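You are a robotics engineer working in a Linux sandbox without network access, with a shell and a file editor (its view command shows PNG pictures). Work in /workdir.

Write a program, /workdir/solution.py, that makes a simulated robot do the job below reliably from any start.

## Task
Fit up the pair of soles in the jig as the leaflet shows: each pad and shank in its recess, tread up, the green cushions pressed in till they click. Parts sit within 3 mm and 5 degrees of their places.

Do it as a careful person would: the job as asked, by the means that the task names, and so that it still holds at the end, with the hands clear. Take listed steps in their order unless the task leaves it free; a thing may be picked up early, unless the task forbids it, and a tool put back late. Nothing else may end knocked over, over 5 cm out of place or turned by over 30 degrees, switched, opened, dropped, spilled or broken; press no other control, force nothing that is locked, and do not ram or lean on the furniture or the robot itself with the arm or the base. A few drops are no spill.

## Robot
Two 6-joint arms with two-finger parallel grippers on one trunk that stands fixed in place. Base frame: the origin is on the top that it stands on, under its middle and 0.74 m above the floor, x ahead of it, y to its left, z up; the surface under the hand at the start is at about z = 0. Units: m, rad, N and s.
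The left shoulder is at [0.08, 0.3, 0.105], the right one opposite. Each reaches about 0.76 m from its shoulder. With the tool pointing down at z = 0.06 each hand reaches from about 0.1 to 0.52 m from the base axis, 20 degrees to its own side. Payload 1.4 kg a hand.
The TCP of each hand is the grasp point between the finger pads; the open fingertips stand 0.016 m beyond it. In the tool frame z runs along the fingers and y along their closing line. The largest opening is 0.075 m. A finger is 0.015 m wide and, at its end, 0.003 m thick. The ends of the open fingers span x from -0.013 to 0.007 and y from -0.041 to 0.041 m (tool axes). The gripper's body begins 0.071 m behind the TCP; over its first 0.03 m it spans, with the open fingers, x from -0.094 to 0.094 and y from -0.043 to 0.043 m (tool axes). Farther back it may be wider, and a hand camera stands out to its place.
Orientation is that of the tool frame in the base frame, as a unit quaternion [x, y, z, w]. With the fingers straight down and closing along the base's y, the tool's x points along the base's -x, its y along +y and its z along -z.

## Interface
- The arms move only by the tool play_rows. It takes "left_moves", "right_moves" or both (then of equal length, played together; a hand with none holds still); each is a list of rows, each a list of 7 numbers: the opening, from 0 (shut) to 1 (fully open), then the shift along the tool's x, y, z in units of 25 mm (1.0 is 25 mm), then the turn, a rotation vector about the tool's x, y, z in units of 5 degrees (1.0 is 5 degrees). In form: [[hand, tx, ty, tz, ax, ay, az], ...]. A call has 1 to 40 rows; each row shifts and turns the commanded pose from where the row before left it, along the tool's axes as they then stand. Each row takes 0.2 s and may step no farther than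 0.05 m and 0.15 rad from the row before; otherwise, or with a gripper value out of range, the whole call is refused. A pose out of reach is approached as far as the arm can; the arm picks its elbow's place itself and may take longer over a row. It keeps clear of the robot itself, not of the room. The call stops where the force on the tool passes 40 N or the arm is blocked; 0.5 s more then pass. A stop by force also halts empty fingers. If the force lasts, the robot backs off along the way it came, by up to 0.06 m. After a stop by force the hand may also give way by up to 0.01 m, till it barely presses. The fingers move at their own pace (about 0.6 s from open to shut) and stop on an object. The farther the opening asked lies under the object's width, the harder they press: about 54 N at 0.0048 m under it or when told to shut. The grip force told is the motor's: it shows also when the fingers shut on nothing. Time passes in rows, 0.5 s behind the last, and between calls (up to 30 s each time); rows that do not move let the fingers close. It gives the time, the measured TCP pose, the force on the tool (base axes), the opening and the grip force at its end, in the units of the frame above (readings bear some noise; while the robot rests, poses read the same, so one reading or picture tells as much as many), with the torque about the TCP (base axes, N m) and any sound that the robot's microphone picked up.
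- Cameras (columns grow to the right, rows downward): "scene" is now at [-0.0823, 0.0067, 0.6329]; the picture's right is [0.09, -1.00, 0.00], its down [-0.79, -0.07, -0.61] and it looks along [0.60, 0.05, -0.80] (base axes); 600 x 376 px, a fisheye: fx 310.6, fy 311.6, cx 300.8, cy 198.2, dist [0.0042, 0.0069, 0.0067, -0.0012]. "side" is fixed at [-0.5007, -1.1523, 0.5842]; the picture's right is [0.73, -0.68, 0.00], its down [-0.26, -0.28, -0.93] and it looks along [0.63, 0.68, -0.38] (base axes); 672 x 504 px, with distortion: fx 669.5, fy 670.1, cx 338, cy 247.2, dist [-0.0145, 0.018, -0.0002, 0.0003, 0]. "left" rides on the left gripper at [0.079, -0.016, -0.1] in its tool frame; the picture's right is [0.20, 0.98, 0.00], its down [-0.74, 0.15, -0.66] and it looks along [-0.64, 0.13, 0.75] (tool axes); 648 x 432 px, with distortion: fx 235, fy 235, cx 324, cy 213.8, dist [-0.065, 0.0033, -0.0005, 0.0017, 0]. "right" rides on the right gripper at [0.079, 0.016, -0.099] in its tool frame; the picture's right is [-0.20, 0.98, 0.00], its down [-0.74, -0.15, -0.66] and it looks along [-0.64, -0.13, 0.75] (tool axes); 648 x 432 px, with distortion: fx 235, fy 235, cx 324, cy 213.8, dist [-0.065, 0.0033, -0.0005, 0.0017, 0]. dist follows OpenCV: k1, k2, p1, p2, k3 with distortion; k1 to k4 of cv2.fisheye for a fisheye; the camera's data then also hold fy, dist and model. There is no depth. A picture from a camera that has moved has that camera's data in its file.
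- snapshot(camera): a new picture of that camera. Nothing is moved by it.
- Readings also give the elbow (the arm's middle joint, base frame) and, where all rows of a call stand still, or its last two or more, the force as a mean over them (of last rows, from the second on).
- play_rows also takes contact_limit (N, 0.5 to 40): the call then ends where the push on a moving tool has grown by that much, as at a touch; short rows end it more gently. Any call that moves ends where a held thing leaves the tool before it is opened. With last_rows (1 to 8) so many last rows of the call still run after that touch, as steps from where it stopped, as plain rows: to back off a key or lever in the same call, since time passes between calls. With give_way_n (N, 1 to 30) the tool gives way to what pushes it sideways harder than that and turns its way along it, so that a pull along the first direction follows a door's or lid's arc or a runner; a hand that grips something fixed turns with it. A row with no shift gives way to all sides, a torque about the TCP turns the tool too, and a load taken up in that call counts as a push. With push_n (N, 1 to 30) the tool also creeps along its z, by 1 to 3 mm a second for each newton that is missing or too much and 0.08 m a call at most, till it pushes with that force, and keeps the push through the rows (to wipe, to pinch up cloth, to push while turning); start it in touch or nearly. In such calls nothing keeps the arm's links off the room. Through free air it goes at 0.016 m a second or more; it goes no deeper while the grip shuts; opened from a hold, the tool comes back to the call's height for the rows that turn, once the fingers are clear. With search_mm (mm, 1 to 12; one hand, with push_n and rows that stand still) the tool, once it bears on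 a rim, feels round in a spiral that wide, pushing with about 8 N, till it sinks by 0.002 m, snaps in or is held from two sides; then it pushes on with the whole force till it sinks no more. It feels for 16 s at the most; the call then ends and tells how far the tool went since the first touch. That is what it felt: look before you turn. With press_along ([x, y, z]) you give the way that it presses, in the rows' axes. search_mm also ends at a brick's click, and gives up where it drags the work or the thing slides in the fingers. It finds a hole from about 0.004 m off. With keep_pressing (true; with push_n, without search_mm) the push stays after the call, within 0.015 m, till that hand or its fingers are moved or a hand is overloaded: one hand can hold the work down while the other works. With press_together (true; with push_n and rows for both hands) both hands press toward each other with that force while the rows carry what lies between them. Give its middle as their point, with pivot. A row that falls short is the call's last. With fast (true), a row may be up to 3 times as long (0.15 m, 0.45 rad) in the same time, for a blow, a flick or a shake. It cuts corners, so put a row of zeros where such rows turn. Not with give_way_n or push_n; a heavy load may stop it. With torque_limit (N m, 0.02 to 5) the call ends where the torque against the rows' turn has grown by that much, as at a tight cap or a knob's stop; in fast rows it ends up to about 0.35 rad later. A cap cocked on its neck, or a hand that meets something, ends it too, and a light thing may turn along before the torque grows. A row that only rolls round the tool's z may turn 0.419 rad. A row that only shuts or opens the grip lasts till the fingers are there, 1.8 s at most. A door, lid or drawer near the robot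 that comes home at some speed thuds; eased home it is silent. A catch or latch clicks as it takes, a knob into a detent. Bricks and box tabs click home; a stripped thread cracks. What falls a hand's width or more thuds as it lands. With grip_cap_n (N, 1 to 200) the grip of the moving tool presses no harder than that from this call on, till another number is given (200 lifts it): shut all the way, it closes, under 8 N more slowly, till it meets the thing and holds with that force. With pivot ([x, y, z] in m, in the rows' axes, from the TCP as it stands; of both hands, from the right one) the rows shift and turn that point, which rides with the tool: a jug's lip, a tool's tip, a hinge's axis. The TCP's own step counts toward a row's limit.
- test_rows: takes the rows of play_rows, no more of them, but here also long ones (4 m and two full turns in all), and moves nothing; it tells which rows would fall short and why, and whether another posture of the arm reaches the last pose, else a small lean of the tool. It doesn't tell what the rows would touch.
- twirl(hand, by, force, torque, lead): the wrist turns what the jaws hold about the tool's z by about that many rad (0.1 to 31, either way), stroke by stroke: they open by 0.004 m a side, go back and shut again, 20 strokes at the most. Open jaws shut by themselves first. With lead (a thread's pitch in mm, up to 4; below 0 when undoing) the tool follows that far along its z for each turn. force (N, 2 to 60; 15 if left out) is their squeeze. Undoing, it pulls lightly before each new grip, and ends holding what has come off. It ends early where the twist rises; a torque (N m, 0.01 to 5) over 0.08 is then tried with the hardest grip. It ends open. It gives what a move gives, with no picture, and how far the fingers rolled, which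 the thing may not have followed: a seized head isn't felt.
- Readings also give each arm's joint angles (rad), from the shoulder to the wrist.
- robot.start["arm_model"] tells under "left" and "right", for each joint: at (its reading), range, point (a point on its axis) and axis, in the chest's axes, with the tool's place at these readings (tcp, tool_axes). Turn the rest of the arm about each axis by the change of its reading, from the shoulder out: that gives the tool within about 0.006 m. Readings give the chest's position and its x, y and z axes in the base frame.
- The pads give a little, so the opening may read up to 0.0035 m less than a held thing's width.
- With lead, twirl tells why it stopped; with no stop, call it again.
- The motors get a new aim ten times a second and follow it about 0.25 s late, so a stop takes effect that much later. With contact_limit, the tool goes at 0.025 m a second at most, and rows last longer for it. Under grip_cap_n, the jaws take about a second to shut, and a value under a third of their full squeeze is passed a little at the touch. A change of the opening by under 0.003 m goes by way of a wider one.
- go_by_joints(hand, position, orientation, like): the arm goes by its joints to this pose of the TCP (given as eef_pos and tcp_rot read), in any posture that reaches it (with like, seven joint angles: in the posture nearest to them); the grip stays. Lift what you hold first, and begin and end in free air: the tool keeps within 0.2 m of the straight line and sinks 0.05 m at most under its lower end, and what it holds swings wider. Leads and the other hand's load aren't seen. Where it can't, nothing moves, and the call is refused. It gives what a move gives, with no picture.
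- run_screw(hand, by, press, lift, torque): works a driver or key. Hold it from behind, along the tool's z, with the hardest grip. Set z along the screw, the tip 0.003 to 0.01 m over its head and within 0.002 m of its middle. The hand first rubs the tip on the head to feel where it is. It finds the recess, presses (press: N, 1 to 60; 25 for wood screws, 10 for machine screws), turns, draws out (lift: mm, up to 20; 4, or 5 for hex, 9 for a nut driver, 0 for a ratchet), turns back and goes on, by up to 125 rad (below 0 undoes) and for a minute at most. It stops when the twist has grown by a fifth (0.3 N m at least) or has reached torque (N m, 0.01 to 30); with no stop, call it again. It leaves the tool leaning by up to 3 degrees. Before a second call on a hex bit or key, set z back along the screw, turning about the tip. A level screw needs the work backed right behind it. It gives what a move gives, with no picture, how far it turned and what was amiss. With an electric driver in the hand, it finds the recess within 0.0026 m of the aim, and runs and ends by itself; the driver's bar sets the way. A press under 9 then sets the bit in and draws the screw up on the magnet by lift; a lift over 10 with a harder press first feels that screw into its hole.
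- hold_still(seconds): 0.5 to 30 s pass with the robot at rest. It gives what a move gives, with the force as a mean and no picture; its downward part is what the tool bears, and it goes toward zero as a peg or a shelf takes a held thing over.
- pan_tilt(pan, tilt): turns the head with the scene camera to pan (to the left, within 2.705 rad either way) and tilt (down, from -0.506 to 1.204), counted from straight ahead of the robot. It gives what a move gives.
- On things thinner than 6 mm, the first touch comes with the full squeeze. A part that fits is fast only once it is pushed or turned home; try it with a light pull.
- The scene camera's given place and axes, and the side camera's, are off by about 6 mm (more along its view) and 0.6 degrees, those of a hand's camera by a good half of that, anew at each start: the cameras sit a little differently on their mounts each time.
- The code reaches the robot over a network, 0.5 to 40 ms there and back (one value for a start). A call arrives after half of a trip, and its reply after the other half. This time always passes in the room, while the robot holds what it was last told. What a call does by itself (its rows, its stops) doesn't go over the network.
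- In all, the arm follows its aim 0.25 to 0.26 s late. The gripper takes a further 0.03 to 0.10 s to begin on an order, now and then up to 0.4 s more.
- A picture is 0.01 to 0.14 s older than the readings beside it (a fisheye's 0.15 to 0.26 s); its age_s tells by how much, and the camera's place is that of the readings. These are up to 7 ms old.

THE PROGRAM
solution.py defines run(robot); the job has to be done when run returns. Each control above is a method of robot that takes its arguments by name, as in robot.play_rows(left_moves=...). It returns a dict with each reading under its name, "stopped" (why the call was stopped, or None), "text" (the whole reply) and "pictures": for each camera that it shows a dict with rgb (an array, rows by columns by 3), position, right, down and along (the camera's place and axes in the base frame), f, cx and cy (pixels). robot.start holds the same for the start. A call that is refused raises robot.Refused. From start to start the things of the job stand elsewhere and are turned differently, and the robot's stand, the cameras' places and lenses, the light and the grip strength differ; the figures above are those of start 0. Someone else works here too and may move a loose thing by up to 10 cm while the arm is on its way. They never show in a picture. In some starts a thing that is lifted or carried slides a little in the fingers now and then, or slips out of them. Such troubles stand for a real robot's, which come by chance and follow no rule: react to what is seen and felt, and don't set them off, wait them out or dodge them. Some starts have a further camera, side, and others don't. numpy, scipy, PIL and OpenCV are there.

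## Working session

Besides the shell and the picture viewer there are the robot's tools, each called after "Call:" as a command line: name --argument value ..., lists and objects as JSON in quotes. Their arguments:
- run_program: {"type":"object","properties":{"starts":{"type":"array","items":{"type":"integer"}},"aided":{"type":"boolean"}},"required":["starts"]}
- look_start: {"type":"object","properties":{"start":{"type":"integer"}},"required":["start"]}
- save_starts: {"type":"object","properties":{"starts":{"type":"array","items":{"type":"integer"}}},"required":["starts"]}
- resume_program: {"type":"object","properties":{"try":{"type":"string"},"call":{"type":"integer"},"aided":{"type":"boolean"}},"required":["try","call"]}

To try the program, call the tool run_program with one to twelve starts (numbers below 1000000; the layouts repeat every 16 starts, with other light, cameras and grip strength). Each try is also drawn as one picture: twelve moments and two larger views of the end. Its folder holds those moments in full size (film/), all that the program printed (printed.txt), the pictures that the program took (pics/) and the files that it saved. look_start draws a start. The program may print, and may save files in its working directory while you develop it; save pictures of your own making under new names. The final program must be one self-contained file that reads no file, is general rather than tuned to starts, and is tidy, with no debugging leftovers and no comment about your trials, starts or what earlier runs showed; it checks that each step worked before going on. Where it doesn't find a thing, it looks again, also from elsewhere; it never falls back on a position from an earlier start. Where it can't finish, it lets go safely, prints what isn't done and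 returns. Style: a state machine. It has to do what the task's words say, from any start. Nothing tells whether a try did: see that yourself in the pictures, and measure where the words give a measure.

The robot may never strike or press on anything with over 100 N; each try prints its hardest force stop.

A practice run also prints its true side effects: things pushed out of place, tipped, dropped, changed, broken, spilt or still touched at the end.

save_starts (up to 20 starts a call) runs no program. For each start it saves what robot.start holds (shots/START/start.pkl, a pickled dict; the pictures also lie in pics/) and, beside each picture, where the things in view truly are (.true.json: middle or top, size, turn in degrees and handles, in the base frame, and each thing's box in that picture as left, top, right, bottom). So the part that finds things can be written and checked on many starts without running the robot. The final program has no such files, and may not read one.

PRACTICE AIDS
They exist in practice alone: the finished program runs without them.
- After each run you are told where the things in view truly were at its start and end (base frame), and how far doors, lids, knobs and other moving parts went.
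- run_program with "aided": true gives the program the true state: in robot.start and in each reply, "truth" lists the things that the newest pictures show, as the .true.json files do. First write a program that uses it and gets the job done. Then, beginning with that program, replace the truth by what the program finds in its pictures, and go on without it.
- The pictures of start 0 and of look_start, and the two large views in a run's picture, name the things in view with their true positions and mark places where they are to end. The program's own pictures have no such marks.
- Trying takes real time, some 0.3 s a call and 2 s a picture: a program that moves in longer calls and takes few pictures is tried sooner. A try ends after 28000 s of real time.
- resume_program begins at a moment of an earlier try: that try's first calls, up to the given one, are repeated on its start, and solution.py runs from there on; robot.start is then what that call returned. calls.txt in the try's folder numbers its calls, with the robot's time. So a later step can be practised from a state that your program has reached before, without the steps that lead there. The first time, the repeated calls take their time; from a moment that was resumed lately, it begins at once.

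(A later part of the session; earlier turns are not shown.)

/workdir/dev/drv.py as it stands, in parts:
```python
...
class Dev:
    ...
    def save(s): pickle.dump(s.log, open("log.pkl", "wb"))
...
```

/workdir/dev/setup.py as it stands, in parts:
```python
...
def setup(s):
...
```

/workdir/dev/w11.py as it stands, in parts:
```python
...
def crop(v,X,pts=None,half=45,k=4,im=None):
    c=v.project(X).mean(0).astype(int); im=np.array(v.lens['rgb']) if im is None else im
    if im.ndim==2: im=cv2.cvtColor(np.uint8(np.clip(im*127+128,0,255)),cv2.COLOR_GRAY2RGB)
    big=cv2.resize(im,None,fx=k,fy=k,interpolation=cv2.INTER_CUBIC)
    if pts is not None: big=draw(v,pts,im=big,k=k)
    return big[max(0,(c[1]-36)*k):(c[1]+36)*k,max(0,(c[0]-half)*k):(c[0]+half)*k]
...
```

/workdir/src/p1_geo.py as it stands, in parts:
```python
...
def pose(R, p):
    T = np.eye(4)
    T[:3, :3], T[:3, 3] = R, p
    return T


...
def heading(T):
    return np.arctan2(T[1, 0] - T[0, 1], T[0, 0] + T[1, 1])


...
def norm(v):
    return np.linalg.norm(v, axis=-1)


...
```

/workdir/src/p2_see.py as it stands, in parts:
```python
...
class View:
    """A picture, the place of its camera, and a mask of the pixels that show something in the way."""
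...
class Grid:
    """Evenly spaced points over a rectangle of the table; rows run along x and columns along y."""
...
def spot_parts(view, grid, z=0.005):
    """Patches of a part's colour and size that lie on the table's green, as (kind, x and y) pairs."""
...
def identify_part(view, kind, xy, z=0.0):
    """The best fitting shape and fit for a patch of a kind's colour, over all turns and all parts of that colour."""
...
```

```bash
cd /workdir && cmp solution.py solution_034.py && cat > solution.py <<'EOF'
def run(robot):
    print(robot.start["text"])
EOF
for r in runs/032_*; do grep -B3 -A1 "heard" $r/log.txt | cut -c1-170; echo; done | head -90
```

```text
[ 457.2]    pic 65 press
[ 457.2]    place 0.85 0.56 [ 1.   1.1  0.9 -0.1  0.2  0.9]
[ 458.9]    settle [ 0.  -0.   1.1 -1.1 -0.5  2.6]
[ 460.2] !! None ['heard: snap']
[ 460.2]    press 5 [2.3, 0.8, 8.2] [ 1.1  0.2 -0.3 -0.9  5.6  5.1] ([0.311, -0.213, 0.035], -83.0, 0, [0.03, 0.04])
--
[ 505.1]    pic 72 press
[ 505.1]    place 0.95 0.68 [ 0.9 -1.   0.2  0.9  0.1  8.7]
[ 506.8]    settle [-1.4 -1.1  0.5 -2.2 -2.2  2.4]
[ 508.1] !! None ['heard: snap']
[ 508.1]    press 5 [-1.7, -3.2, 6.0] [ 1.5 -0.8 -0.9  1.2  4.   1.7] ([0.309, -0.328, 0.035], -166.0, 0, [0.03, 0.04])

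[ 443.9]    in step [ 0.  2. -1.  1.  0.  4.]
[ 445.1]    pic 64 place
[ 445.1]    place 0.93 0.53 [0.1 1.1 0.5 0.4 0.3 0.2]
[ 458.4] !! None ['heard: snap']
[ 458.4] LEAD 15
--
[ 491.5]    in step [-0.  0. -1.  1. -0. -5.]
[ 492.7]    pic 69 place
[ 492.7]    place 0.96 0.57 [-0.6  1.3 -0.4  0.4 -0.5  0.6]
[ 506.2] !! None ['heard: snap']
[ 506.2] LEAD 210

[ 430.1]    pic 64 press
[ 430.1]    place 0.97 0.67 [-0.4 -0.7 -0.   1.5  0.3 -0.3]
[ 431.8]    settle [ 0.3 -0.3  0.4 -1.2 -1.9 -4.2]
[ 433.1] !! None ['heard: snap']
[ 433.1]    press 5 [1.2, -1.6, 6.1] [-0.5  0.1 -1.7 -1.6 -0.  -1.4] ([0.309, -0.328, 0.035], 85.0, 0, [0.03, 0.04])
--
[ 500.6]    in step [ 0.  0. -0. -0.  0. -3.]
[ 501.7]    pic 71 place
[ 501.7]    place 0.96 0.41 [ 0.8  1.3  0.1  0.5 -0.  -1.8]
[ 515.1] !! None ['heard: snap']
[ 515.1] LEAD 135

[ 523.1]    pic 71 press
[ 523.1]    place 0.91 0.8 [-1.5  1.1  0.3  0.4  0.1 -9.7]
[ 524.8]    settle [ 0.2  0.1 -1.4  4.1 -1.3  3.5]
[ 526.1] !! None ['heard: snap']
[ 526.1]    press 5 [-1.1, -2.1, 6.0] [ 0.7 -0.1 -0.6  2.8  1.7  4.5] ([0.311, -0.027, 0.035], -120.0, 0, [0.03, 0.04])
--
[ 582.7]    pic 78 press
[ 582.7]    place 0.96 0.74 [ 1.6  1.2  0.2  1.2 -0.3 10.1]
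[ 584.3]    settle [ 0.3 -0.4 -1.  -0.2 -3.1  6.3]
[ 585.6] !! None ['heard: snap']
[ 585.6]    press 5 [-0.3, -0.8, 6.0] [ 0.2 -0.7 -0.9  4.3  2.8  5. ] ([0.311, 0.087, 0.035], -105.0, 0, [0.03, 0.04])

[ 476.2]    in step [-5.  2. -5.  4.  0. -7.]
[ 477.3]    pic 65 place
[ 477.3]    place 0.96 0.63 [-0.3  1.   0.6  0.8 -0.7 -4. ]
[ 490.7] !! None ['heard: snap']
[ 490.7] LEAD 225
--
[ 604.8]    in step [ 1.  2. -1.  1. -0.  5.]
[ 605.9]    pic 76 place
[ 605.9]    place 0.95 0.47 [ 0.2  1.   0.1  0.3  0.2 -1.1]
[ 619.3] !! None ['heard: snap']
[ 619.3] LEAD 285

[ 507.0]    in step [-0. -0.  1. -2. -0.  5.]
[ 508.2]    pic 69 place
[ 508.2]    place 0.96 0.43 [-1.   1.9  0.6  1.1 -0.1 -4.7]
[ 521.7] !! None ['heard: snap']
[ 521.7] LEAD 180
--
[ 589.7]    in step [-0. -1.  1. -1. -0. -3.]
[ 590.9]    pic 77 place
[ 590.9]    place 0.95 0.43 [ 0.8  1.9  0.2  0.5 -0.1  5.4]
[ 604.4] !! None ['heard: snap']
[ 604.4] LEAD 0

[ 468.3]    in step [-0.  0.  5. -3. -0.  3.]
[ 469.4]    pic 65 place
[ 469.4]    place 0.92 0.51 [ 0.7  0.1  0.1  0.   0.3 -1.4]
[ 482.9] !! None ['heard: snap']
[ 482.9] LEAD 285
--
[ 518.5]    in step [-1. -1.  6. -3. -0. -4.]
[ 519.7]    pic 70 place
[ 519.7]    place 0.96 0.43 [-0.4  1.1 -0.4  0.7 -0.1 -8.9]
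[ 533.2] !! None ['heard: snap']
[ 533.2] LEAD 285

[ 452.9]    in step [-1.  0. -0. -0.  1.  3.]
[ 454.1]    pic 62 place
[ 454.1]    place 0.95 0.48 [-1.6  1.6  0.   0.6  0.  -5.6]
[ 467.4] !! None ['heard: snap']
[ 467.4] LEAD 180
--
```

Call:
resume_program --try "034_start200" --call 399

```text
start 200: the program ran to its end; ended at 545 s after 0 calls; force stops 0; side effects: cushion left is still touched; picture: runs/035_start200/film.png
truly, at the start (base frame, m): right midsole middle [0.377, 0.269, 0.012], turned -87.0 degrees; heel pad middle [0.408, -0.366, 0.006], turned -158.0 degrees; shank middle [0.31, 0.367, 0.005], turned 124.0 degrees; right outer pad middle [0.196, -0.375, 0.006], turned -101.0 degrees; right inner pad middle [0.292, 0.461, 0.006], turned -27.0 degrees; right toe pad middle [0.133, 0.217, 0.006], turned 98.0 degrees; left midsole middle [0.33, -0.15, 0.012], turned 95.0 degrees; heel pad middle [0.551, 0.416, 0.006], turned 68.0 degrees; shank middle [0.553, -0.257, 0.005], turned 102.0 degrees; left outer pad middle [0.409, 0.45, 0.006], turned -89.0 degrees; left inner pad middle [0.313, -0.293, 0.006], turned -133.0 degrees; left toe pad middle [0.459, -0.267, 0.006], turned 138.0 degrees; heel cushion middle [0.548, 0.331, 0.005], turned -103.0 degrees; heel cushion middle [0.543, -0.338, 0.005], turned -118.0 degrees; leaflet middle [0.653, 0.016, 0.133], turned -90.0 degrees
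truly, at the end (base frame, m): right midsole middle [0.37, 0.087, 0.022], turned -90.0 degrees; heel pad middle [0.408, -0.366, 0.006], turned -158.0 degrees; shank middle [0.358, 0.093, 0.035], turned -90.0 degrees; right outer pad middle [0.196, -0.375, 0.006], turned -101.0 degrees; right inner pad middle [0.292, 0.461, 0.006], turned -27.0 degrees; right toe pad middle [0.133, 0.217, 0.006], turned 98.0 degrees; left midsole middle [0.371, -0.026, 0.022], turned -90.0 degrees; heel pad middle [0.551, 0.416, 0.006], turned 68.0 degrees; shank middle [0.359, -0.033, 0.035], turned -90.0 degrees; left outer pad middle [0.409, 0.45, 0.006], turned -89.0 degrees; left inner pad middle [0.313, -0.293, 0.006], turned -133.0 degrees; left toe pad middle [0.459, -0.267, 0.006], turned 138.0 degrees; heel cushion middle [0.548, 0.331, 0.005], turned -103.0 degrees; heel cushion middle [0.311, -0.028, 0.036], turned -119.0 degrees; leaflet middle [0.653, 0.016, 0.133], turned -90.0 degrees
clock: 545.4
left_eef_pos: [0.1162, 0.5577, 0.1662]
left_tcp_rot: [-0.642, 0.762, 0.058, 0.063]
left_ft_force: [-0.4, -0.2, 0.4]
left_torque: [0.04, 0.0, -0.02]
left_gripper_width: 0.0744
left_finger_force: 0.1
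left_joint angles: [-1.354, -0.01, 0.0, 1.656, 1.325, 1.587, 0.047]
left_elbow: [0.0634, 0.3167, 0.3681]
right_eef_pos: [0.3083, -0.0234, 0.0531]
right_tcp_rot: [0.003, 0.997, 0.02, 0.08]
right_ft_force: [-2.3, -4.7, -1.2]
right_torque: [0.0, -0.01, -0.04]
right_gripper_width: 0.0283
right_finger_force: 54.1
right_joint angles: [0.794, 0.391, 0.0, 1.627, 0.981, 1.656, 0.792]
right_elbow: [0.1459, -0.2136, 0.3486]
right joints allow a turn about the tool's z of: [1.222, -2.967]
chest position: [-0.0, 0.0001, 0.1051]
chest axes: [[1.0, 0.0, 0.0], [0.0, 1.0, 0.0], [0.0, 0.0, 1.0]]
head pan, tilt: [-0.55, 0.981]
heard: snap
```

```bash
cd /workdir && cp solution_034.py solution.py && cat dev/t_bad2.py dev/t_move.py dev/setup.py dev/w34.py; cat dev/ld.py; nproc; ls runs/034_start206/pics | sort -n | tail -30 | tr '\n' ' '
```

```text
from setup import *
import ld
ld.log=lambda *a:None; log=ld.log
bad=pickle.load(open('/tmp/bad1.pkl','rb'))+pickle.load(open('/tmp/bad2.pkl','rb'))
bad.append((3,'outer pad',1,flat(0.681,0.458),flat(0.726,0.413,0,np.radians(76))))
for s,kind,m,home,T in bad[int(sys.argv[1])::2]:
    job=setup(s); thing=min(job.loose,key=lambda t:norm(t.xy-home[:2,3])); job.loose=[t for t in job.loose if t.kind!='midsole']; thing.pose=T; job.thing=thing; R=job.relief(); sh=thing.shape
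    G=grasps(job.arms,thing); txt=''; t0=time.time()
    for m in range(6):
        if any(np.isfinite(g.strain(thing.pose,R)) for g in G): txt+=' OK'; break
        try:
            arm,tool,shift=plan_push(job.arms,thing,R); thing.pose=flat(*(0.7*shift))@thing.pose; txt+=' push%s'%shift[:2].round(3)
        except Setback as e: txt+=' FAIL'; break
    print(s,sh.name,T[:2,3].round(3),txt,round(time.time()-t0),flush=True)
from setup import *
import ld
ld.log=lambda *a:None; log=ld.log
rnd=np.random.default_rng(int(sys.argv[1])); n=push=0; bad=[]
for s in map(int,sys.argv[3:]):
    job=setup(s)
    for thing in list(job.loose):
        home=thing.pose; job.thing=thing
        keepl=job.loose
        if thing.kind!='midsole': job.loose=[t for t in job.loose if t.kind!='midsole']
        R=job.relief(); job.loose=keepl; Rall=job.relief()
        G=grasps(job.arms,thing)
        for k in range(int(sys.argv[2])):
            T=flat(*(rz(rnd.uniform(0,6.283))[:2,0]*rnd.uniform(0.05,0.1)))@home@flat(0,0,0,rnd.uniform(-.15,.15))
            thing.pose=T; rim=at_height(thing.footprint(),0)
            if Rall.space(rim)<0.003: continue
            n+=1; txt=''
            for m in range(6):
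                if any(np.isfinite(g.strain(thing.pose,R)) for g in G): push+=m>0; break
                try:
                    arm,tool,shift=plan_push(job.arms,thing,R); thing.pose=flat(*(0.7*shift))@thing.pose
                except Setback as e:
                    r=min(norm(thing.xy-b[:2]) for b in BASE.values())
                    print(s,thing.shape.name,'from',home[:2,3].round(2),'to',T[:2,3].round(3),'yaw',np.degrees(heading(T)).round(),'after',m,'pushes at',thing.xy.round(3),'r %.3f'%r,'space %.3f'%R.space(rim),flush=True)
                    bad.append((s,thing.kind,thing.shape.mirror,home,T)); break
            else: print(s,thing.shape.name,'endless',T[:2,3].round(3),flush=True)
        thing.pose=home
    print('layout',s,'n',n,'pushed',push,'bad',len(bad),flush=True)
pickle.dump(bad,open('/tmp/bad%s.pkl'%sys.argv[1],'wb'))
from ld import *
NAMES={'heel cushion':'cushion'}
def setup(s):
    st=pickle.load(open(f'../shots/{s}/start.pkl','rb')); T=truth(s)
    class R: start=st
    job=Job(R); view=View(st['pictures']['scene']); job.hide_arms(view)
    lf=[t for t in T if t['name']=='leaflet']
    _,J=spot_jig(view,Grid((0.25,-0.4),(0.5,0.3),0.006)); job.room.jig=flat(0.37,J[1,3],0,-np.pi/2)
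    job.room.leaflet=flat(*lf[0]['centre'][:2],0,np.radians(lf[0]['yaw']))@flat(0,-0.0965) if lf else job.room.jig@inv(J)@spot_leaflet(view,J)
    for a in job.arms.values(): a.u=np.array([REST_YAW*SIDE[a.hand],0,1.65,1.3,0,0])
    for t in T:
        n=NAMES.get(t['name'],t['name']); m=-1 if n.startswith('right') else 1; kind=n.replace('left ','').replace('right ','')
        if kind in KINDS: job.loose.append(Thing(kind,flat(*t['centre'][:2],0,np.radians(t['yaw'])),SHAPES[kind,m]))
    return job
from ld import *
import ld
job,state=ck(sys.argv[1],int(sys.argv[2])); thing=job.thing; R=job.relief()
print(thing.shape.name,thing.xy,[ (h,len(a.failures)) for h,a in job.arms.items()])
for b in (EASY,HARD):
    t0=time.time(); o=pushes(job.arms,thing,R,b); print(b,len(o),round(time.time()-t0,1))
    seen=set()
    for c,arm,tool,shift in o:
        k=(arm.hand,tuple(shift.round(2)))
        if k not in seen and len(seen)<8: seen.add(k); print('  ',round(c,2),arm.hand,shift.round(3),arm.solve(tool).round(2),round(arm.clearance(arm.solve(tool),0.0),3))
import glob,pickle,sys,time
from util import *
for _f in sorted(glob.glob('/workdir/src/p[0-9]*.py')): exec(compile(open(_f).read(),_f,'exec'),globals())
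from lay import truth
def draw(view,X,col=(255,0,255),im=None,k=1):
    im=np.array(view.lens['rgb']) if im is None else im
    for u,v in view.project(X): cv2.circle(im,(int((u+.5)*k*16-8),int((v+.5)*k*16-8)),10,col,-1,shift=4)
    return im
def tpose(t): return flat(t['centre'][0],t['centre'][1],t['foot_top_z'][0],np.radians(t['yaw']))
exec(open('/workdir/src/d0_head.py').read()); keep=lambda *a:None
def kept(run):
    out=[]
    with open(f'/workdir/runs/{run}/kept.pkl','rb') as f:
        while True:
            try: out.append(pickle.load(f))
            except EOFError: return out
def kview(d,margin=4):
    v=View(dict(d['lens'],rgb=cv2.imdecode(d['png'],1)),d['place'])
    if 'tool' in d: v.hide_hand(d['tool'],d['width'],margin)
    return v
log=lambda *a:print(*a)

def moves(run):
    out=[]
    with open(glob.glob(f'/workdir/runs/{run}*/moves.pkl')[0],'rb') as f:
        while True:
            try: out.append(pickle.load(f))
            except EOFError: return out
def ck(run,call):
    import glob
    return restore(None,glob.glob(f'/workdir/runs/{run}*')[0].split('/')[-1],call)
2
1175_left.json 1175_left.png 1185_left.json 1185_left.png 1194_left.json 1194_left.png 1203_left.json 1203_left.png 1213_left.json 1213_left.png 1222_left.json 1222_left.png 1231_left.json 1231_left.png 1243_left.json 1243_left.png 1252_left.json 1252_left.png 1263_left.json 1263_left.png 1274_left.json 1274_left.png 1284_right.json 1284_right.png 1293_left.json 1293_left.png 1304_left.json 1304_left.png 1315_left.json 1315_left.png 
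```

```bash
cd /workdir && cat src/p1_geo.py | sed -n 1,346p | cut -c1-140 | awk 'NR<=215'
```

```text
"""Fits up a pair of soles in their jig: midsoles, then shanks and cushions, then pads.

The head camera surveys the table. Each arm is then calibrated on the jig with its hand camera. Every item goes
through the states find, plan, pick, place, press and check, and is fetched or set down on the way where one grip
cannot take it to its place. Units are m, rad and N; a pose is a 4 x 4 matrix in the base frame.
"""
import itertools

import cv2
import numpy as np
from scipy.interpolate import CubicSpline
from scipy.ndimage import map_coordinates, median_filter
from scipy.spatial.transform import Rotation

# ---------------------------------------------------------------------------------------------- rigid motions

UP = np.array([0.0, 0.0, 1.0])


def rx(a):
    c, s = np.cos(a), np.sin(a)
    return np.array([[1, 0, 0], [0, c, -s], [0, s, c]])


def ry(a):
    c, s = np.cos(a), np.sin(a)
    return np.array([[c, 0, s], [0, 1, 0], [-s, 0, c]])


def rz(a):
    c, s = np.cos(a), np.sin(a)
    return np.array([[c, -s, 0], [s, c, 0], [0, 0, 1]])


def rotvec(R):
    return Rotation.from_matrix(R).as_rotvec()


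def rotmat(v):
    return cv2.Rodrigues(np.asarray(v, float))[0]


def pose(R, p):
    T = np.eye(4)
    T[:3, :3], T[:3, 3] = R, p
    return T


def flat(x, y, z=0.0, yaw=0.0):
    return pose(rz(yaw), [x, y, z])


def inv(T):
    return pose(T[:3, :3].T, -T[:3, :3].T @ T[:3, 3])


def apply(T, X):
    return X @ T[:3, :3].T + T[:3, 3]


def step(v):
    """The pose of a shift v[:3] and a turn v[3:]."""
    return pose(rotmat(v[3:]), v[:3])


def gap(A, B):
    """The shift and turn that lead from pose A to pose B, in A's axes."""
    D = inv(A) @ B
    return np.r_[D[:3, 3], rotvec(D[:3, :3])]


def raised(T, dz):
    return flat(0, 0, dz) @ T


def heading(T):
    return np.arctan2(T[1, 0] - T[0, 1], T[0, 0] + T[1, 1])


def wrap(a):
    return (a + np.pi) % (2 * np.pi) - np.pi


def norm(v):
    return np.linalg.norm(v, axis=-1)


def at_height(P, z):
    return np.column_stack([P, np.broadcast_to(z, len(P))])


def distance_to_line(X, a, b):
    """How near the nearest of some points is to the straight line from a to b."""
    along = np.clip((X - a) @ (b - a) / norm(b - a) ** 2, 0, 1)
    return norm(X - a - along[:, None] * (b - a)).min()


def jacobian(f, n, eps=1e-5):
    """The value of f at the zero vector of length n, and its derivative there."""
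    f0 = f(np.zeros(n))
    return f0, np.column_stack([(f(eps * e) - f0) / eps for e in np.eye(n)])


# --------------------------------------------------------------------------------------------- the arm's links
# Joints are counted as: base yaw, shoulder, elbow, wrist pitch, wrist lean, roll.

SIDE = {"left": 1.0, "right": -1.0}
BASE = {hand: np.array([0.06, 0.3 * s, 0.105]) for hand, s in SIDE.items()}
SHOULDER_OUT, UPPER_ARM, FOREARM, ELBOW_STRAIGHT, WRIST = 0.02, 0.264, 0.25225, 0.2401, 0.074
HUB = np.array([-0.044, 0.0, -0.1663])
DOWN = np.diag([-1.0, 1.0, -1.0])
JOINT_MIN = np.array([-2.4, -1.45, 0.50, -1.47, -1.45, -2.0])
JOINT_MAX = np.array([2.4, 2.0, 3.0, 1.47, 1.45, 2.0])
TIP, FULL_OPENING = 0.016, 0.075
CAMERA_MOUNT = {hand: pose(Rotation.from_matrix([[0.2026 * s, -0.7388, -0.6428], [0.9793, 0.1529 * s, 0.133 * s],
                                                 [0, -0.6565, 0.7544]]).as_matrix(), [0.0793, -0.0163 * s, -0.1001])
                for hand, s in SIDE.items()}
# Cross-sections of a finger in the tool's frame: z, the range of x, and the range of y beyond half the opening.
FINGER = np.array([[16.1, -4.2, 5.6, 0.2, 2.6], [8.2, -11.7, 6.4, 0.1, 3.4], [-12.8, -29.7, 6.4, 0.9, 7.1],
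                   [-32.3, -47.7, 6.4, 2.2, 15.5], [-60.6, -47, 9, 2, 25.1], [-74, -47, 12, 2, 28]]) / 1000
FINGER_RIM = np.array([[np.interp(z, FINGER[::-1, 0], FINGER[::-1, edge]), 0, z]
                       for z in np.linspace(-0.02, FINGER[0, 0], 72) for edge in (1, 2)])


def links(hand, u):
    """Shoulder, elbow, wrist and hub points, the wrist's axes and the tool's pose at joint angles u."""
    turned = rz(u[0])
    out = turned[:, 0]
    shoulder = BASE[hand] + SHOULDER_OUT * out
    elbow = shoulder + UPPER_ARM * (np.sin(u[1]) * out + np.cos(u[1]) * UP)
    slope = u[1] + u[2] - ELBOW_STRAIGHT
    wrist = elbow + FOREARM * (np.sin(slope) * out + np.cos(slope) * UP)
    axes = turned @ ry(u[1] + u[2] + u[3] - np.pi)
    hub = wrist - WRIST * axes[:, 2]
    R = axes @ rx(u[4]) @ DOWN @ rz(u[5])
    return shoulder, elbow, wrist, hub, axes, pose(R, hub - R @ HUB)


def forward(hand, u):
    return links(hand, u)[-1]


def inverse(hand, T):
    """Joint angles for a tool pose, whatever their limits; None beyond the arm's length."""
    R = T[:3, :3]
    hub = apply(T, HUB) - BASE[hand]
    yaw = np.arctan2(hub[1], hub[0])
    z = rz(-yaw) @ R[:, 2]
    lean, pitch = np.arcsin(np.clip(z[1], -1, 1)), np.arctan2(z[0], -z[2])
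    r = np.hypot(hub[0], hub[1]) - SHOULDER_OUT - WRIST * np.sin(pitch)
    h = hub[2] + WRIST * np.cos(pitch)
    c = (r * r + h * h - UPPER_ARM ** 2 - FOREARM ** 2) / (2 * UPPER_ARM * FOREARM)
    if abs(c) > 1:
        return None
    bend = np.arccos(c)
    shoulder = np.arctan2(r, h) - np.arctan2(FOREARM * np.sin(bend), UPPER_ARM + FOREARM * np.cos(bend))
    elbow = bend + ELBOW_STRAIGHT
    rest = (rz(yaw) @ ry(-pitch) @ rx(lean) @ DOWN).T @ R
    return np.array([yaw, shoulder, elbow, np.pi - pitch - shoulder - elbow, lean, np.arctan2(rest[1, 0], rest[0, 0])])


def gravity_torques(hand, u):
    shoulder, elbow, wrist, hub, axes, T = links(hand, u)
    centres = np.array([(shoulder + elbow) / 2, (elbow + wrist) / 2, wrist, hub, hub + T[:3, :3] @ [0.005, 0, 0.06]])
    weights = 9.8 * np.array([1.4, 1.0, 0.4, 0.4, 0.7])
    across = axes[:, 1]

    def about(point, axis, first):
        lever = weights[first:] @ (centres[first:] - point)
        return lever[0] * axis[1] - lever[1] * axis[0]

    return np.array([0, about(shoulder, across, 0), about(elbow, across, 1), about(wrist, across, 3),
                     about(hub, axes[:, 0], 4), 0])


def finger_corners(width, side):
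    """The corners of one finger's cross-sections in the tool's frame."""
    return np.array([[[x, side * (width / 2 + y), z] for x in (x0, x1) for y in (y0, y1)]
                     for z, x0, x1, y0, y1 in FINGER])


def finger_points(width, density=3):
    """Points along the edges of both fingers' lower halves."""
    corners = np.concatenate([finger_corners(width, side)[:4] for side in (-1, 1)], 1)
    return np.vstack([corners[k] + n / density * (corners[k + 1] - corners[k])
                      for k in range(3) for n in range(density)])


# ------------------------------------------------------------------------------------------ the things' shapes
# Outlines of the left midsole and its recesses as x, y pairs in 0.1 mm, y toward the toe; the right one is mirrored.

MIDSOLE_OUTLINE = [
    -95, 1310, -219, 1279, -320, 1200, -394, 1093, -442, 973, -468, 847, -478, 718, -472, 588, -452, 460,
    -408, 338, -355, 220, -306, 101, -255, -19, -217, -142, -212, -271, -240, -397, -275, -522, -312, -646,
    -343, -772, -357, -900, -348, -1029, -298, -1148, -207, -1239, -90, -1294, 38, -1310, 164, -1285, 276, -1222,
    360, -1123, 400, -1001, 402, -872, 387, -743, 371, -614, 365, -485, 360, -356, 356, -226, 370, -98, 401, 28,
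    428, 155, 453, 282, 474, 409, 474, 539, 456, 667, 424, 792, 377, 913, 315, 1026, 236, 1129, 142, 1218, 31, 1284]
RECESS_OUTLINES = {
    "shank": [139, 113, 116, 116, 16, 116, -4, 114, -20, 109, -32, 100, -41, 86, -76, 3, -79, -17, -77, -35,
              -28, -331, -24, -345, -17, -358, -8, -367, 5, -373, 32, -376, 100, -376, 120, -374, 131, -370,
              141, -363, 149, -353, 154, -339, 206, -38, 207, -16, 206, -4, 201, 13, 170, 87, 156, 104],
    "cushion": np.column_stack([24 + 156 * np.cos(np.arange(48) * np.pi / 24),
                                -600 + 156 * np.sin(np.arange(48) * np.pi / 24)]),
    "toe pad": [-365, 1012, -368, 990, -362, 971, -347, 958, -322, 948, 283, 803, 301, 802, 315, 806, 328, 817,
                334, 830, 336, 845, 333, 862, 317, 899, 289, 952, 245, 1022, 217, 1059, 182, 1099, 131, 1150,
                65, 1199, 14, 1226, -40, 1245, -60, 1249, -85, 1251, -132, 1247, -154, 1242, -180, 1232, -221, 1209,
                -263, 1173, -303, 1126, -338, 1071],
    "inner pad": [-392, 834, -399, 828, -407, 818, -411, 806, -414, 789, -418, 707, -415, 629, -408, 552, -396, 483,
                  -383, 440, -363, 387, -354, 375, -345, 367, -309, 355, -120, 309, -97, 308, -81, 313, -71, 321,
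                  -64, 333, -59, 365, -59, 715, -61, 740, -68, 756, -82, 769, -103, 777, -324, 832, -365, 840,
                  -380, 839],
    "outer pad": [93, 718, 82, 709, 74, 696, 71, 681, 69, 657, 69, 311, 70, 294, 75, 280, 82, 270, 91, 262, 124, 250,
                  324, 203, 343, 202, 360, 207, 374, 220, 385, 248, 408, 368, 417, 450, 417, 480, 413, 545, 404, 614,
                  396, 640, 388, 650, 381, 657, 358, 666, 129, 721, 110, 723],
    "heel pad": [342, -912, 337, -898, 326, -885, 313, -878, 296, -875, -256, -874, -268, -877, -279, -883,
```

```bash
cd /workdir && cat > dev/w36.py <<'EOF'
from ld import *
import json
from PIL import Image
d='/workdir/runs/034_start206/pics/'
fs=sorted(glob.glob(d+'*.png'),key=lambda f:int(f.split('/')[-1].split('_')[0]))
P=np.array([0.12,0.175,0.0])
out=[]
for f in fs:
    j=json.load(open(f[:-4]+'.json'))
    if len(out)==0 and f==fs[0]: print(j.keys())
    pos=np.array(j['position']); R=np.array([j['right'],j['down'],j['along']]); c=R@(P-pos)
    if c[2]>0 and abs(c[0]/c[2])<1.1 and abs(c[1]/c[2])<0.75 and norm(c)<0.5 and 'side' not in f: print(f.split('/')[-1],c.round(2),end='; ')
EOF
cd dev && python3 w36.py; awk '$4=="snapshot"{n++} END{print n}' ../runs/034_start206/calls.txt
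```

```text
dict_keys(['position', 'right', 'down', 'along', 'f', 'cx', 'cy', 'fy', 'dist', 'model', 'age_s'])
021_left.png [ 0.07 -0.1   0.21]; 032_left.png [-0.03 -0.1   0.19]; 039_left.png [0.14 0.19 0.31]; 248_right.png [0.09 0.11 0.31]; 253_right.png [0.09 0.11 0.31]; 429_right.png [0.18 0.01 0.22]; 436_right.png [0.18 0.01 0.22]; 643_right.png [0.11 0.13 0.32]; 648_right.png [0.11 0.13 0.32]; 738_left.png [-0.   -0.1   0.17]; 744_left.png [ 0.04 -0.05  0.16]; 750_left.png [-0.   -0.1   0.17]; 757_left.png [ 0.03 -0.04  0.22]; 927_left.png [ 0.08 -0.04  0.2 ]; 938_left.png [ 0.08 -0.03  0.2 ]; 950_left.png [-0.01 -0.04  0.22]; 961_left.png [ 0.04 -0.06  0.27]; 971_left.png [ 0.05 -0.12  0.2 ]; 992_left.png [ 0.12 -0.03  0.2 ]; 1015_left.png [-0.05 -0.08  0.22]; 1024_right.png [-0.02 -0.05  0.27]; 1033_left.png [ 0.06 -0.05  0.19]; 1045_left.png [-0.03 -0.1   0.14]; 1056_left.png [ 0.13 -0.03  0.2 ]; 1068_left.png [-0.04 -0.1   0.14]; 1079_left.png [ 0.08 -0.03  0.2 ]; 1091_left.png [-0.05 -0.08  0.22]; 1100_left.png [ 0.03 -0.04  0.22]; 1111_right.png [ 0.04 -0.05  0.2 ]; 1123_left.png [ 0.08 -0.03  0.2 ]; 1134_left.png [ 0.13 -0.06  0.3 ]; 1143_left.png [-0.05 -0.1   0.19]; 1155_left.png [-0.01 -0.04  0.22]; 1166_left.png [-0.13 -0.15  0.22]; 1175_left.png [-0.12 -0.15  0.21]; 1185_left.png [ 0.03 -0.06  0.26]; 1194_left.png [-0.08 -0.13  0.23]; 1203_left.png [-0.07 -0.12  0.18]; 1213_left.png [ 0.06 -0.12  0.21]; 1222_left.png [ 0.17 -0.07  0.22]; 1243_left.png [-0.09 -0.13  0.23]; 1252_left.png [ 0.12 -0.03  0.2 ]; 1274_left.png [-0.05 -0.08  0.22]; 1284_right.png [-0.02 -0.05  0.27]; 1293_left.png [ 0.06 -0.05  0.19]; 1304_left.png [-0.03 -0.1   0.14]; 1315_left.png [ 0.13 -0.04  0.2 ]; 172
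```

```bash
cd /workdir && python3 -c "
from PIL import Image
d='runs/034_start206/pics/'
n=['021_left','738_left','750_left','757_left','927_left','1024_right']
im=Image.new('RGB',(648*2,432*3))
for k,f in enumerate(n): im.paste(Image.open(d+f+'.png'),(648*(k%2),432*(k//2)))
im.save('/tmp/m206.png')"
```

```text
(no output)
```

View /tmp/m206.png

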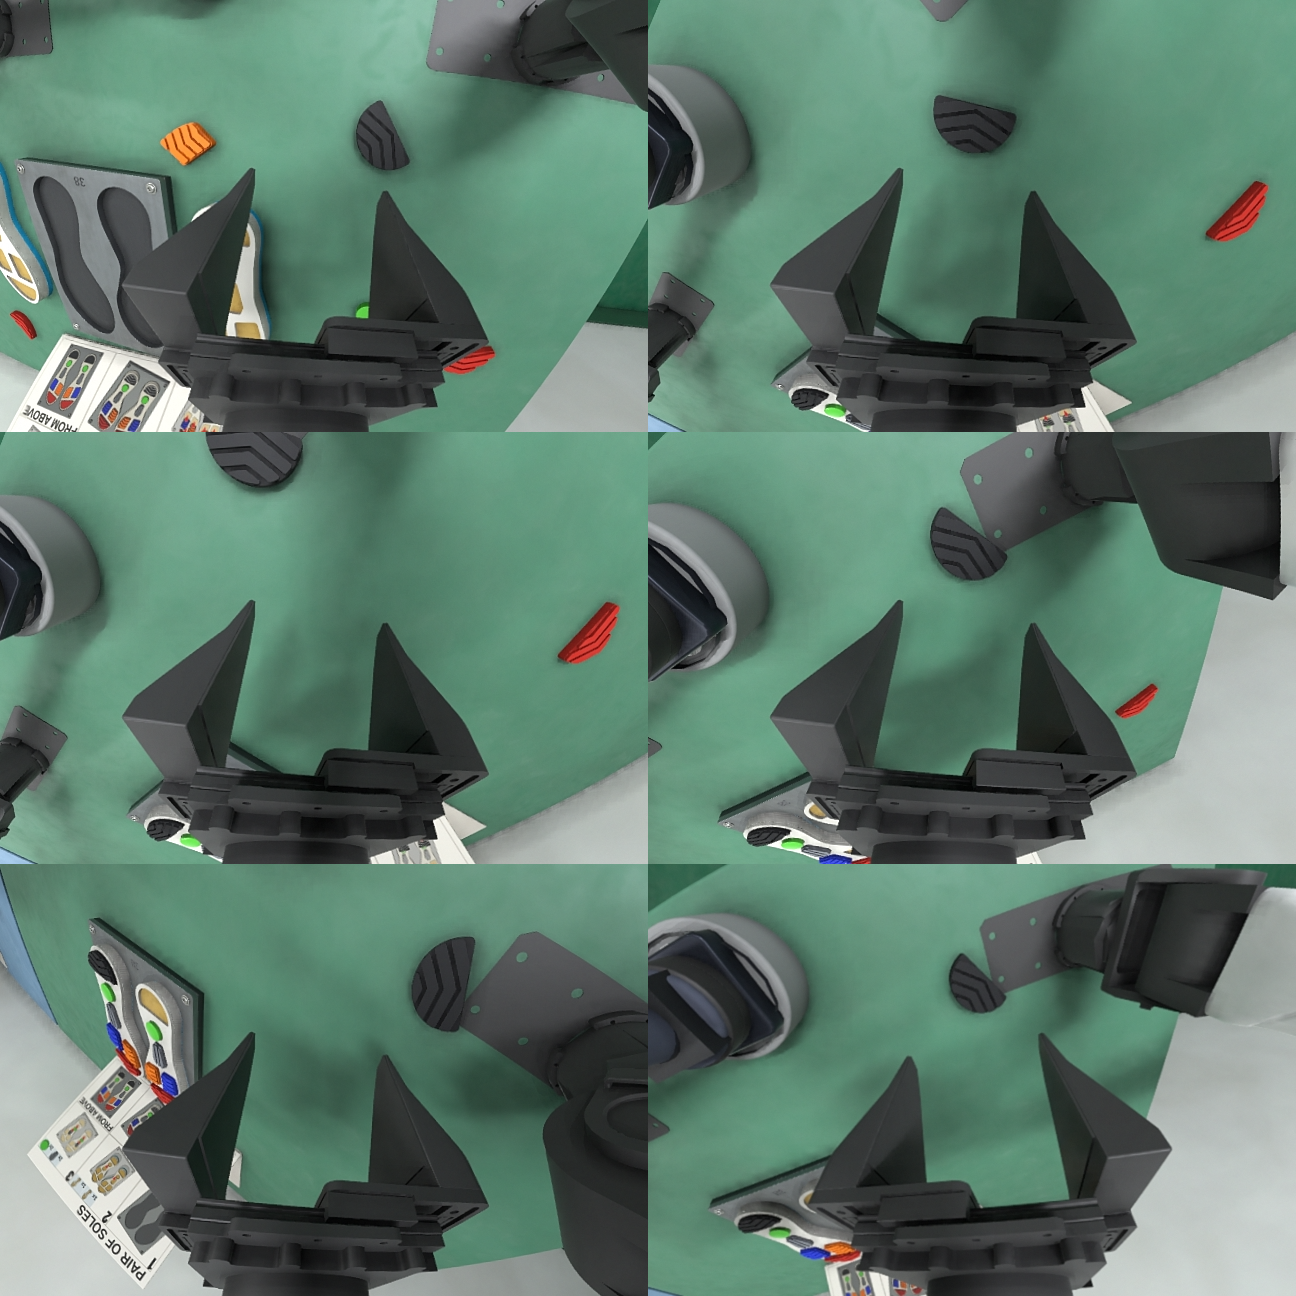

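```bash
cd /workdir && sed -n 215,346p src/p1_geo.py | cut -c1-130 | grep -v '^ *-\?[0-9-]' | head -130; grep -n "BASE_PLATE_HALF" src/p*.py
```

```text
    "heel pad": [342, -912, 337, -898, 326, -885, 313, -878, 296, -875, -256, -874, -268, -877, -279, -883,
# Grips on the left sole's items: a point on the closing line and that line's direction, in the sole's frame.
GRIPS = {"midsole": [(0.007, -0.0235, 0.0)],
         "shank": [(0.0064, -0.007, 0.0)],
         "cushion": [(0.0024, -0.060, k * np.pi / 6) for k in (-1, 0, 1)],
         "toe pad": [(-0.0055, 0.1055, np.radians(76.5))],
         "inner pad": [(-0.0235, 0.057, np.radians(76.5)), (-0.0235, 0.059, 0.0)],
         "outer pad": [(0.024, 0.0465, 0.0), (0.024, 0.0465, np.radians(76.5))],
         "heel pad": [(0.0023, -0.106, np.pi / 2)]}
# Turns of those grips that will do for carrying an item, though not for fitting it.
SKEWS = {"midsole": [], "shank": np.radians([-13, 13, 78, 90, 102]), "cushion": np.radians([15, 90, 105]),
         **{pad: np.radians([-13, 13]) for pad in ("toe pad", "inner pad", "outer pad", "heel pad")}}
COLOUR = {"shank": "grey", "cushion": "lime", "toe pad": "red", "inner pad": "orange", "outer pad": "blue",
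          "heel pad": "black"}
# A part's side as heights in mm, each with how far it stands out there beyond the outline.
PROFILES = {"shank": [(0, 0), (7.5, 0), (9.7, -0.8)], "cushion": [(0, 0.4), (7.5, 0.4), (9.7, -1.5)],
            "toe pad": [(0, 0), (8.5, 0), (10.7, -1)], "inner pad": [(0, 0.1), (8.5, 0.1), (10.7, -1.2)],
            "outer pad": [(0, 0.3), (8, 0.3), (10.7, -0.8)], "heel pad": [(0, -0.1), (8, -0.1), (10.7, -1.2)]}
HANDED = ("midsole", "toe pad", "inner pad", "outer pad")
PARTS = tuple(RECESS_OUTLINES)
KINDS = ("midsole",) + PARTS
JIG_HALF, JIG_TOP, POCKET_X, POCKET_FLOOR, POCKET_PLAY = np.array([0.119, 0.149]), 0.018, 0.0555, 0.010, 0.0009
MIDSOLE_HEIGHT, RECESS_DEPTH, RECESS_PLAY, TREAD_DEPTH = 0.024, 0.004, 0.0006, 0.0035
LEAN, BACK_OFF, WIGGLE = 0.26, 0.006, 0.05
LEAFLET_HALF, LEAFLET_HEIGHT, LEAFLET_LEAN = 0.21, 0.265, 0.5


class Outline:
    """A closed curve as evenly spaced points with outward normals."""

    def __init__(self, corners, spacing, smooth=False):
        if cv2.contourArea(np.float32(corners * 1000), True) < 0:
            corners = corners[::-1]
        loop = np.vstack([corners, corners[:1]])
        along = np.r_[0, np.cumsum(norm(np.diff(loop, axis=0)))]
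        t = np.linspace(0, along[-1], int(along[-1] / spacing), endpoint=False)
        if smooth:
            self.points = CubicSpline(along, loop, bc_type="periodic")(t)
        else:
            self.points = np.column_stack([np.interp(t, along, loop[:, k]) for k in (0, 1)])
        tangent = np.roll(self.points, -1, 0) - np.roll(self.points, 1, 0)
        self.normals = tangent[:, ::-1] * [1, -1] / norm(tangent)[:, None]

    def grown(self, by):
        return self.points + self.normals * np.reshape(by, (-1, 1))


class Shape:
    """An item of the left (mirror 1) or right (mirror -1) sole. Its frame lies in the middle of its underside."""

    def __init__(self, kind, mirror):
        self.kind, self.mirror = kind, mirror
        self.name = ("left " if mirror > 0 else "right ") + kind
        sole = kind == "midsole"
        corners = np.reshape(MIDSOLE_OUTLINE if sole else RECESS_OUTLINES[kind], (-1, 2)) * [mirror, 1] / 1e4
        middle = np.zeros(2) if sole else (corners.min(0) + corners.max(0)) / 2
        self.outline = Outline(corners - middle, 0.003 if sole else 0.0015, sole)
        if sole:
            self.height = MIDSOLE_HEIGHT
            self.seat = flat(mirror * POCKET_X, 0, POCKET_FLOOR)
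            self.recess = self.outline.grown(POCKET_PLAY)
        else:
            self.height = 0.011 if kind.endswith("pad") else 0.010
            self.seat = flat(*middle, MIDSOLE_HEIGHT - RECESS_DEPTH)
            self.recess = self.outline.points
            self.outline.points = self.outline.grown(-RECESS_PLAY)
        self.radius = norm(self.outline.points).max()
        self.grips = [self.centred(np.array([x * mirror, y]) - middle, a * mirror) for x, y, a in GRIPS[kind]]
        self.rough_grips = [self.centred(point, angle + skew) for point, angle, _ in self.grips for skew in SKEWS[kind]]
        self.leeways = {} if sole else {lead: self.leeway(lead) for lead in np.radians(np.arange(0, 360, 15))}

    def centred(self, point, angle):
        """The middle, direction and width of the grip along the line through a point."""
        line = np.array([np.cos(angle), np.sin(angle)])
        offsets = self.outline.points - point
        along = (offsets @ line)[np.abs(offsets @ [-line[1], line[0]]) < 0.004]
        return point + line * (along.max() + along.min()) / 2, angle, along.max() - along.min()

    def silhouette(self, eye, low=0.0, high=1.0):
        """The points that bound a layer of the item as seen from a place in its frame, and their outward normals."""
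        rim = self.outline
        levels = np.clip(np.array(PROFILES[self.kind]) / 1000, [low, -1], [high, 1])
        away = np.sum((rim.points - eye[:2]) * rim.normals, 1) / eye[2]
        z, grow = levels[np.argmax(away[:, None] * levels[:, 0] + levels[:, 1], 1)].T
        return at_height(rim.grown(grow), z), at_height(rim.normals, 0)

    def corner(self, lead):
        """The point of the underside that lies farthest along a bearing."""
        return np.array([*self.outline.points[np.argmax(self.outline.points @ rz(lead)[:2, 0])], 0])

    def leaning(self, lead, tilt, forward, height, twist=0.0):
        """The part's pose in its seat's frame when it leans toward a bearing, its corner shifted forward and up."""
        ahead, across, corner = rz(lead)[:, 0], rz(lead)[:, 1], self.corner(lead)
        R = rz(twist) @ rotmat(tilt * across)
        return pose(R, corner + forward * ahead + height * UP - R @ corner)

    def leeway(self, lead):
        """How far off its aim the part may be for its lowest corner to dip into the recess."""
        X = apply(self.leaning(lead, LEAN, -BACK_OFF, RECESS_DEPTH / 2), at_height(self.outline.points, 0))
        return min(cv2.pointPolygonTest(np.float32(self.recess * 1000), tuple(x * 1000), True) / 1000
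                   for x in X[X[:, 2] < RECESS_DEPTH, :2])

    def hull(self):
        points = self.outline.points[::6]
        return np.vstack([at_height(points, 0), at_height(points, self.height)])


SHAPES = {(kind, mirror): Shape(kind, mirror) for kind in KINDS for mirror in (1, -1)}


def pocket_edges():
    """The rims of the jig's pockets, with normals that lead from bright to dark."""
    soles = [SHAPES["midsole", mirror] for mirror in (1, -1)]
    return (np.vstack([at_height(s.recess + s.seat[:2, 3], JIG_TOP) for s in soles]),
            np.vstack([at_height(-s.outline.normals, 0) for s in soles]))


def midsole_edges(mirror, recesses=PARTS):
    """The rims on a midsole's top, with normals that lead from bright to dark."""
    rim = SHAPES["midsole", mirror].outline
    points, normals = [rim.points], [rim.normals]
    for kind in recesses:
        shape = SHAPES[kind, mirror]
        points.append(shape.recess[::2] + shape.seat[:2, 3])
        normals.append(-shape.outline.normals[::2])
    return at_height(np.vstack(points), MIDSOLE_HEIGHT), at_height(np.vstack(normals), 0)


src/p3_arm.py:10:WALL_X, TABLE_HALF, BASE_PLATE_HALF, TRAVEL_HEIGHT = 0.755, 0.72, (0.04, 0.105), 0.06
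src/p4_plan.py:44:        areas += [(apply(arm.foot(), BASE[arm.hand])[:2] + box(BASE_PLATE_HALF), 0.02) for arm in arms.values()]
src/p5_job.py:110:            view.hide(foot + at_height(box(BASE_PLATE_HALF), 0.01), 1)
```

```bash
cd /workdir && sed -n 1,125p src/p2_see.py
```

```text
# ---------------------------------------------------------------------------------------------------- pictures
# Colours as log(R/G), log(B/G) and a range of log brightness, in a picture balanced on the table's green.

PALETTE = {"table": (-0.38, -0.25, -0.9, 0.6), "black": (0, 0, -9, -0.75), "grey": (0, 0, -0.65, 0.1),
           "white": (0, 0, 0.25, 9), "yellow": (0.2, -0.62, -0.3, 9), "blue": (-0.2, 1.0, -9, 9),
           "orange": (0.62, -1.1, -9, 9), "red": (1.2, -0.2, -9, 9), "lime": (-0.65, -1.0, -9, 9)}
TABLE_RGB = 125 * np.exp([-0.38, 0, -0.25])
DARK = ("black", "grey")


def lookalikes(kind):
    """The colours that a kind of part may show; in strong light orange pales to yellow."""
    return DARK if COLOUR[kind] in DARK else ("orange", "yellow") if COLOUR[kind] == "orange" else (COLOUR[kind],)


def own_colours(kind):
    """The colours that tell a kind of part from a sole and its recesses."""
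    return DARK if COLOUR[kind] in DARK else (COLOUR[kind],)


def sample(image, uv):
    return map_coordinates(image, [uv[..., 1], uv[..., 0]], order=1, mode="nearest")


class View:
    """A picture, the place of its camera, and a mask of the pixels that show something in the way."""

    def __init__(self, picture, place=None):
        self.lens = picture
        if place is None:
            axes = np.column_stack([picture["right"], picture["down"], picture["along"]])
            place = pose(Rotation.from_matrix(axes).as_matrix(), picture["position"])
        self.place = place
        rgb = cv2.GaussianBlur(np.asarray(picture["rgb"], np.float32), (0, 0), 0.6) + 4
        chroma = np.log(rgb[..., [0, 2]] / rgb[..., 1:2])
        green = (np.abs(chroma - PALETTE["table"][:2]).max(-1) < 0.15) & (rgb[..., 1] > 55)
        self.rgb = rgb * np.float32(TABLE_RGB / np.median(rgb[green], 0)) if green.mean() > 0.02 else rgb
        self.red, self.blue = (np.log(self.rgb[..., k] / self.rgb[..., 1]) for k in (0, 2))
        self.bright = np.log(self.rgb[..., 1] / TABLE_RGB[1])
        self.hidden = np.zeros(self.bright.shape, np.uint8)
        self.distances = {}

    def pixels(self, X):
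        """Where points in the camera's frame show in the picture."""
        z = np.maximum(X[..., 2], 1e-4)
        x, y, k = X[..., 0] / z, X[..., 1] / z, self.lens["dist"]
        r2 = x * x + y * y
        if self.lens["model"] == "fisheye":
            r = np.sqrt(r2) + 1e-12
            t = np.arctan(r)
            scale = t * np.polyval([k[3], k[2], k[1], k[0], 1], t * t) / r
            x, y = x * scale, y * scale
        else:
            r2 = np.minimum(r2, 6.0)
            scale = 1 + r2 * (k[0] + r2 * (k[1] + r2 * k[4]))
            x, y = (x * scale + 2 * k[2] * x * y + k[3] * (r2 + 2 * x * x),
                    y * scale + 2 * k[3] * x * y + k[2] * (r2 + 2 * y * y))
        uv = np.stack([self.lens["f"] * x + self.lens["cx"], self.lens["fy"] * y + self.lens["cy"]], -1) - 0.5
        return np.where(X[..., 2:] > 0.01, np.clip(uv, -3000, 3000), -3000.0)

    def project(self, X):
        return self.pixels(apply(inv(self.place), X))

    def shows(self, uv):
        rows, columns = self.hidden.shape
        u, v = np.clip(uv[..., 0], 0, columns - 1), np.clip(uv[..., 1], 0, rows - 1)
        inside = (u > 3) & (u < columns - 4) & (v > 3) & (v < rows - 4)
        return inside & (self.hidden[np.int32(v + 0.5), np.int32(u + 0.5)] == 0)

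    def hide(self, X, margin):
        """Masks the convex hull of points in the room, with a margin in pixels."""
        X = apply(inv(self.place), X.reshape(-1, 3))
        X = X[X[:, 2] > 0.012]
        if len(X) > 2:
            hull = cv2.convexHull(np.int32(self.pixels(X) + 0.5))
            cv2.fillConvexPoly(self.hidden, hull, 1)
            cv2.polylines(self.hidden, [hull], True, 1, int(2 * margin))

    def hide_hand(self, tool, width, margin):
        for side in (-1, 1):
            corners = apply(tool, finger_corners(width, side))
            for k in range(len(corners) - 1):
                self.hide(corners[k:k + 2], margin)
        for y in np.arange(-0.07, 0.06, 0.02):
            body = itertools.product((-0.03, 0.014), (y, y + 0.02), (-0.061, -0.15))
            self.hide(apply(tool, np.array(list(body))), margin + 3)

    def colour_distance(self, names):
        for name in set(names) - set(self.distances):
            red, blue, low, high = PALETTE[name]
            if name == "table":
                near = np.float32((np.hypot(self.red - red, self.blue - blue) < 0.25) & (self.bright > -0.5))
                weight = cv2.blur(near, (41, 41)) + 0.02
                red, blue = ((cv2.blur(near * plane, (41, 41)) + 0.02 * usual) / weight
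                             for plane, usual in ((self.red, red), (self.blue, blue)))
            shade = 0.6 * (self.bright - np.clip(self.bright, low, high))
            self.distances[name] = np.sqrt((self.red - red) ** 2 + (self.blue - blue) ** 2 + shade ** 2)
        return np.min([self.distances[name] for name in names], 0)

    def likeness(self, names, rivals=None):
        """For each pixel, from -1 to 1: how much nearer its colour is to the named ones than to their rivals."""
        own = self.colour_distance(names)
        other = self.colour_distance([name for name in rivals or PALETTE if name not in names])
        return np.float32((other - own) / (other + own + 1e-6))

    def part_field(self, kind, on_sole=False):
        """A picture that falls at the edge of a kind of part, toward what it lies on: the table or a sole."""
        if COLOUR[kind] in DARK:
            red, green, blue = np.moveaxis(self.rgb, -1, 0)
            if on_sole:
                darkness = -4 * np.log(cv2.morphologyEx(red + 20, cv2.MORPH_CLOSE, np.ones((7, 7))))
                bluish = cv2.GaussianBlur(np.clip(self.blue - self.red, -0.1, 0.3), (0, 0), 0.8)
                return darkness + 12 * bluish * (kind == "shank")
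            greenness = cv2.GaussianBlur(green - (red + blue) / 2, (0, 0), 0.7)
            around = cv2.blur(cv2.dilate(cv2.blur(greenness, (3, 3)), np.ones((9, 9))), (7, 7))
            return np.clip(1 - 2 * greenness / np.maximum(around, 10), -1, 1)
        if on_sole:
            return cv2.GaussianBlur(sharpened(self.likeness(lookalikes(kind))), (0, 0), 0.6)
        table = np.array(PALETTE["table"][:2])
        way = PALETTE[COLOUR[kind]][:2] - table
        share = np.float32((np.dstack([self.red, self.blue]) - table) @ way / (way @ way))
        core = cv2.erode(np.float32(share > 0.45), np.ones((3, 3)))
        full = (cv2.blur(core * np.minimum(share, 1.1), (25, 25)) + 0.01) / (cv2.blur(core, (25, 25)) + 0.01)
        return cv2.GaussianBlur(sharpened(2 * share / full - 1), (0, 0), 0.6)
```

```bash
cd /workdir && python3 -c "
from PIL import Image
d='runs/034_start206/pics/'
a=Image.open(d+'021_left.png').crop((410,0,648,120)).resize((952,480),Image.BICUBIC)
b=Image.open(d+'757_left.png').crop((260,0,498,160)).resize((952,640),Image.BICUBIC)
im=Image.new('RGB',(952,1120)); im.paste(a,(0,0)); im.paste(b,(0,480)); im.save('/tmp/m206b.png')"
cat > dev/w37.py <<'EOF'
from setup import *
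import ld, json
from PIL import Image
ld.log=lambda *a:None
job=setup(14); print([(t.shape.name,t.xy) for t in job.loose if t.kind=='heel pad'], job.room.jig[:2,3])
d='/workdir/runs/034_start206/pics/'
for n in ('757_left','927_left','1024_right'):
    j=json.load(open(d+n+'.json')); j['rgb']=np.array(Image.open(d+n+'.png').convert('RGB')); v=View(j)
    for kind,xy in spot_parts(v,Grid((0.0,0.08),(0.2,0.28),0.0015)):
        sh,f=identify_part(v,'heel pad',xy); print(n,kind,xy,sh.name,f.pose[:3,3],np.degrees(heading(f.pose)),f.support)
EOF
cd dev && python3 w37.py
```

```text
[('left heel pad', array([ 0.398, -0.656])), ('left heel pad', array([0.159, 0.171]))] [ 0.37 -0.16]
757_left heel pad [0.1846 0.1926] left shank [ 0.1868  0.193  -0.    ] -88.33422983692343 0.3791739805545253
1024_right heel pad [0.1623 0.094 ] left heel pad [ 0.1672  0.0866 -0.    ] -18.391615842427267 0.4720297584375215
```

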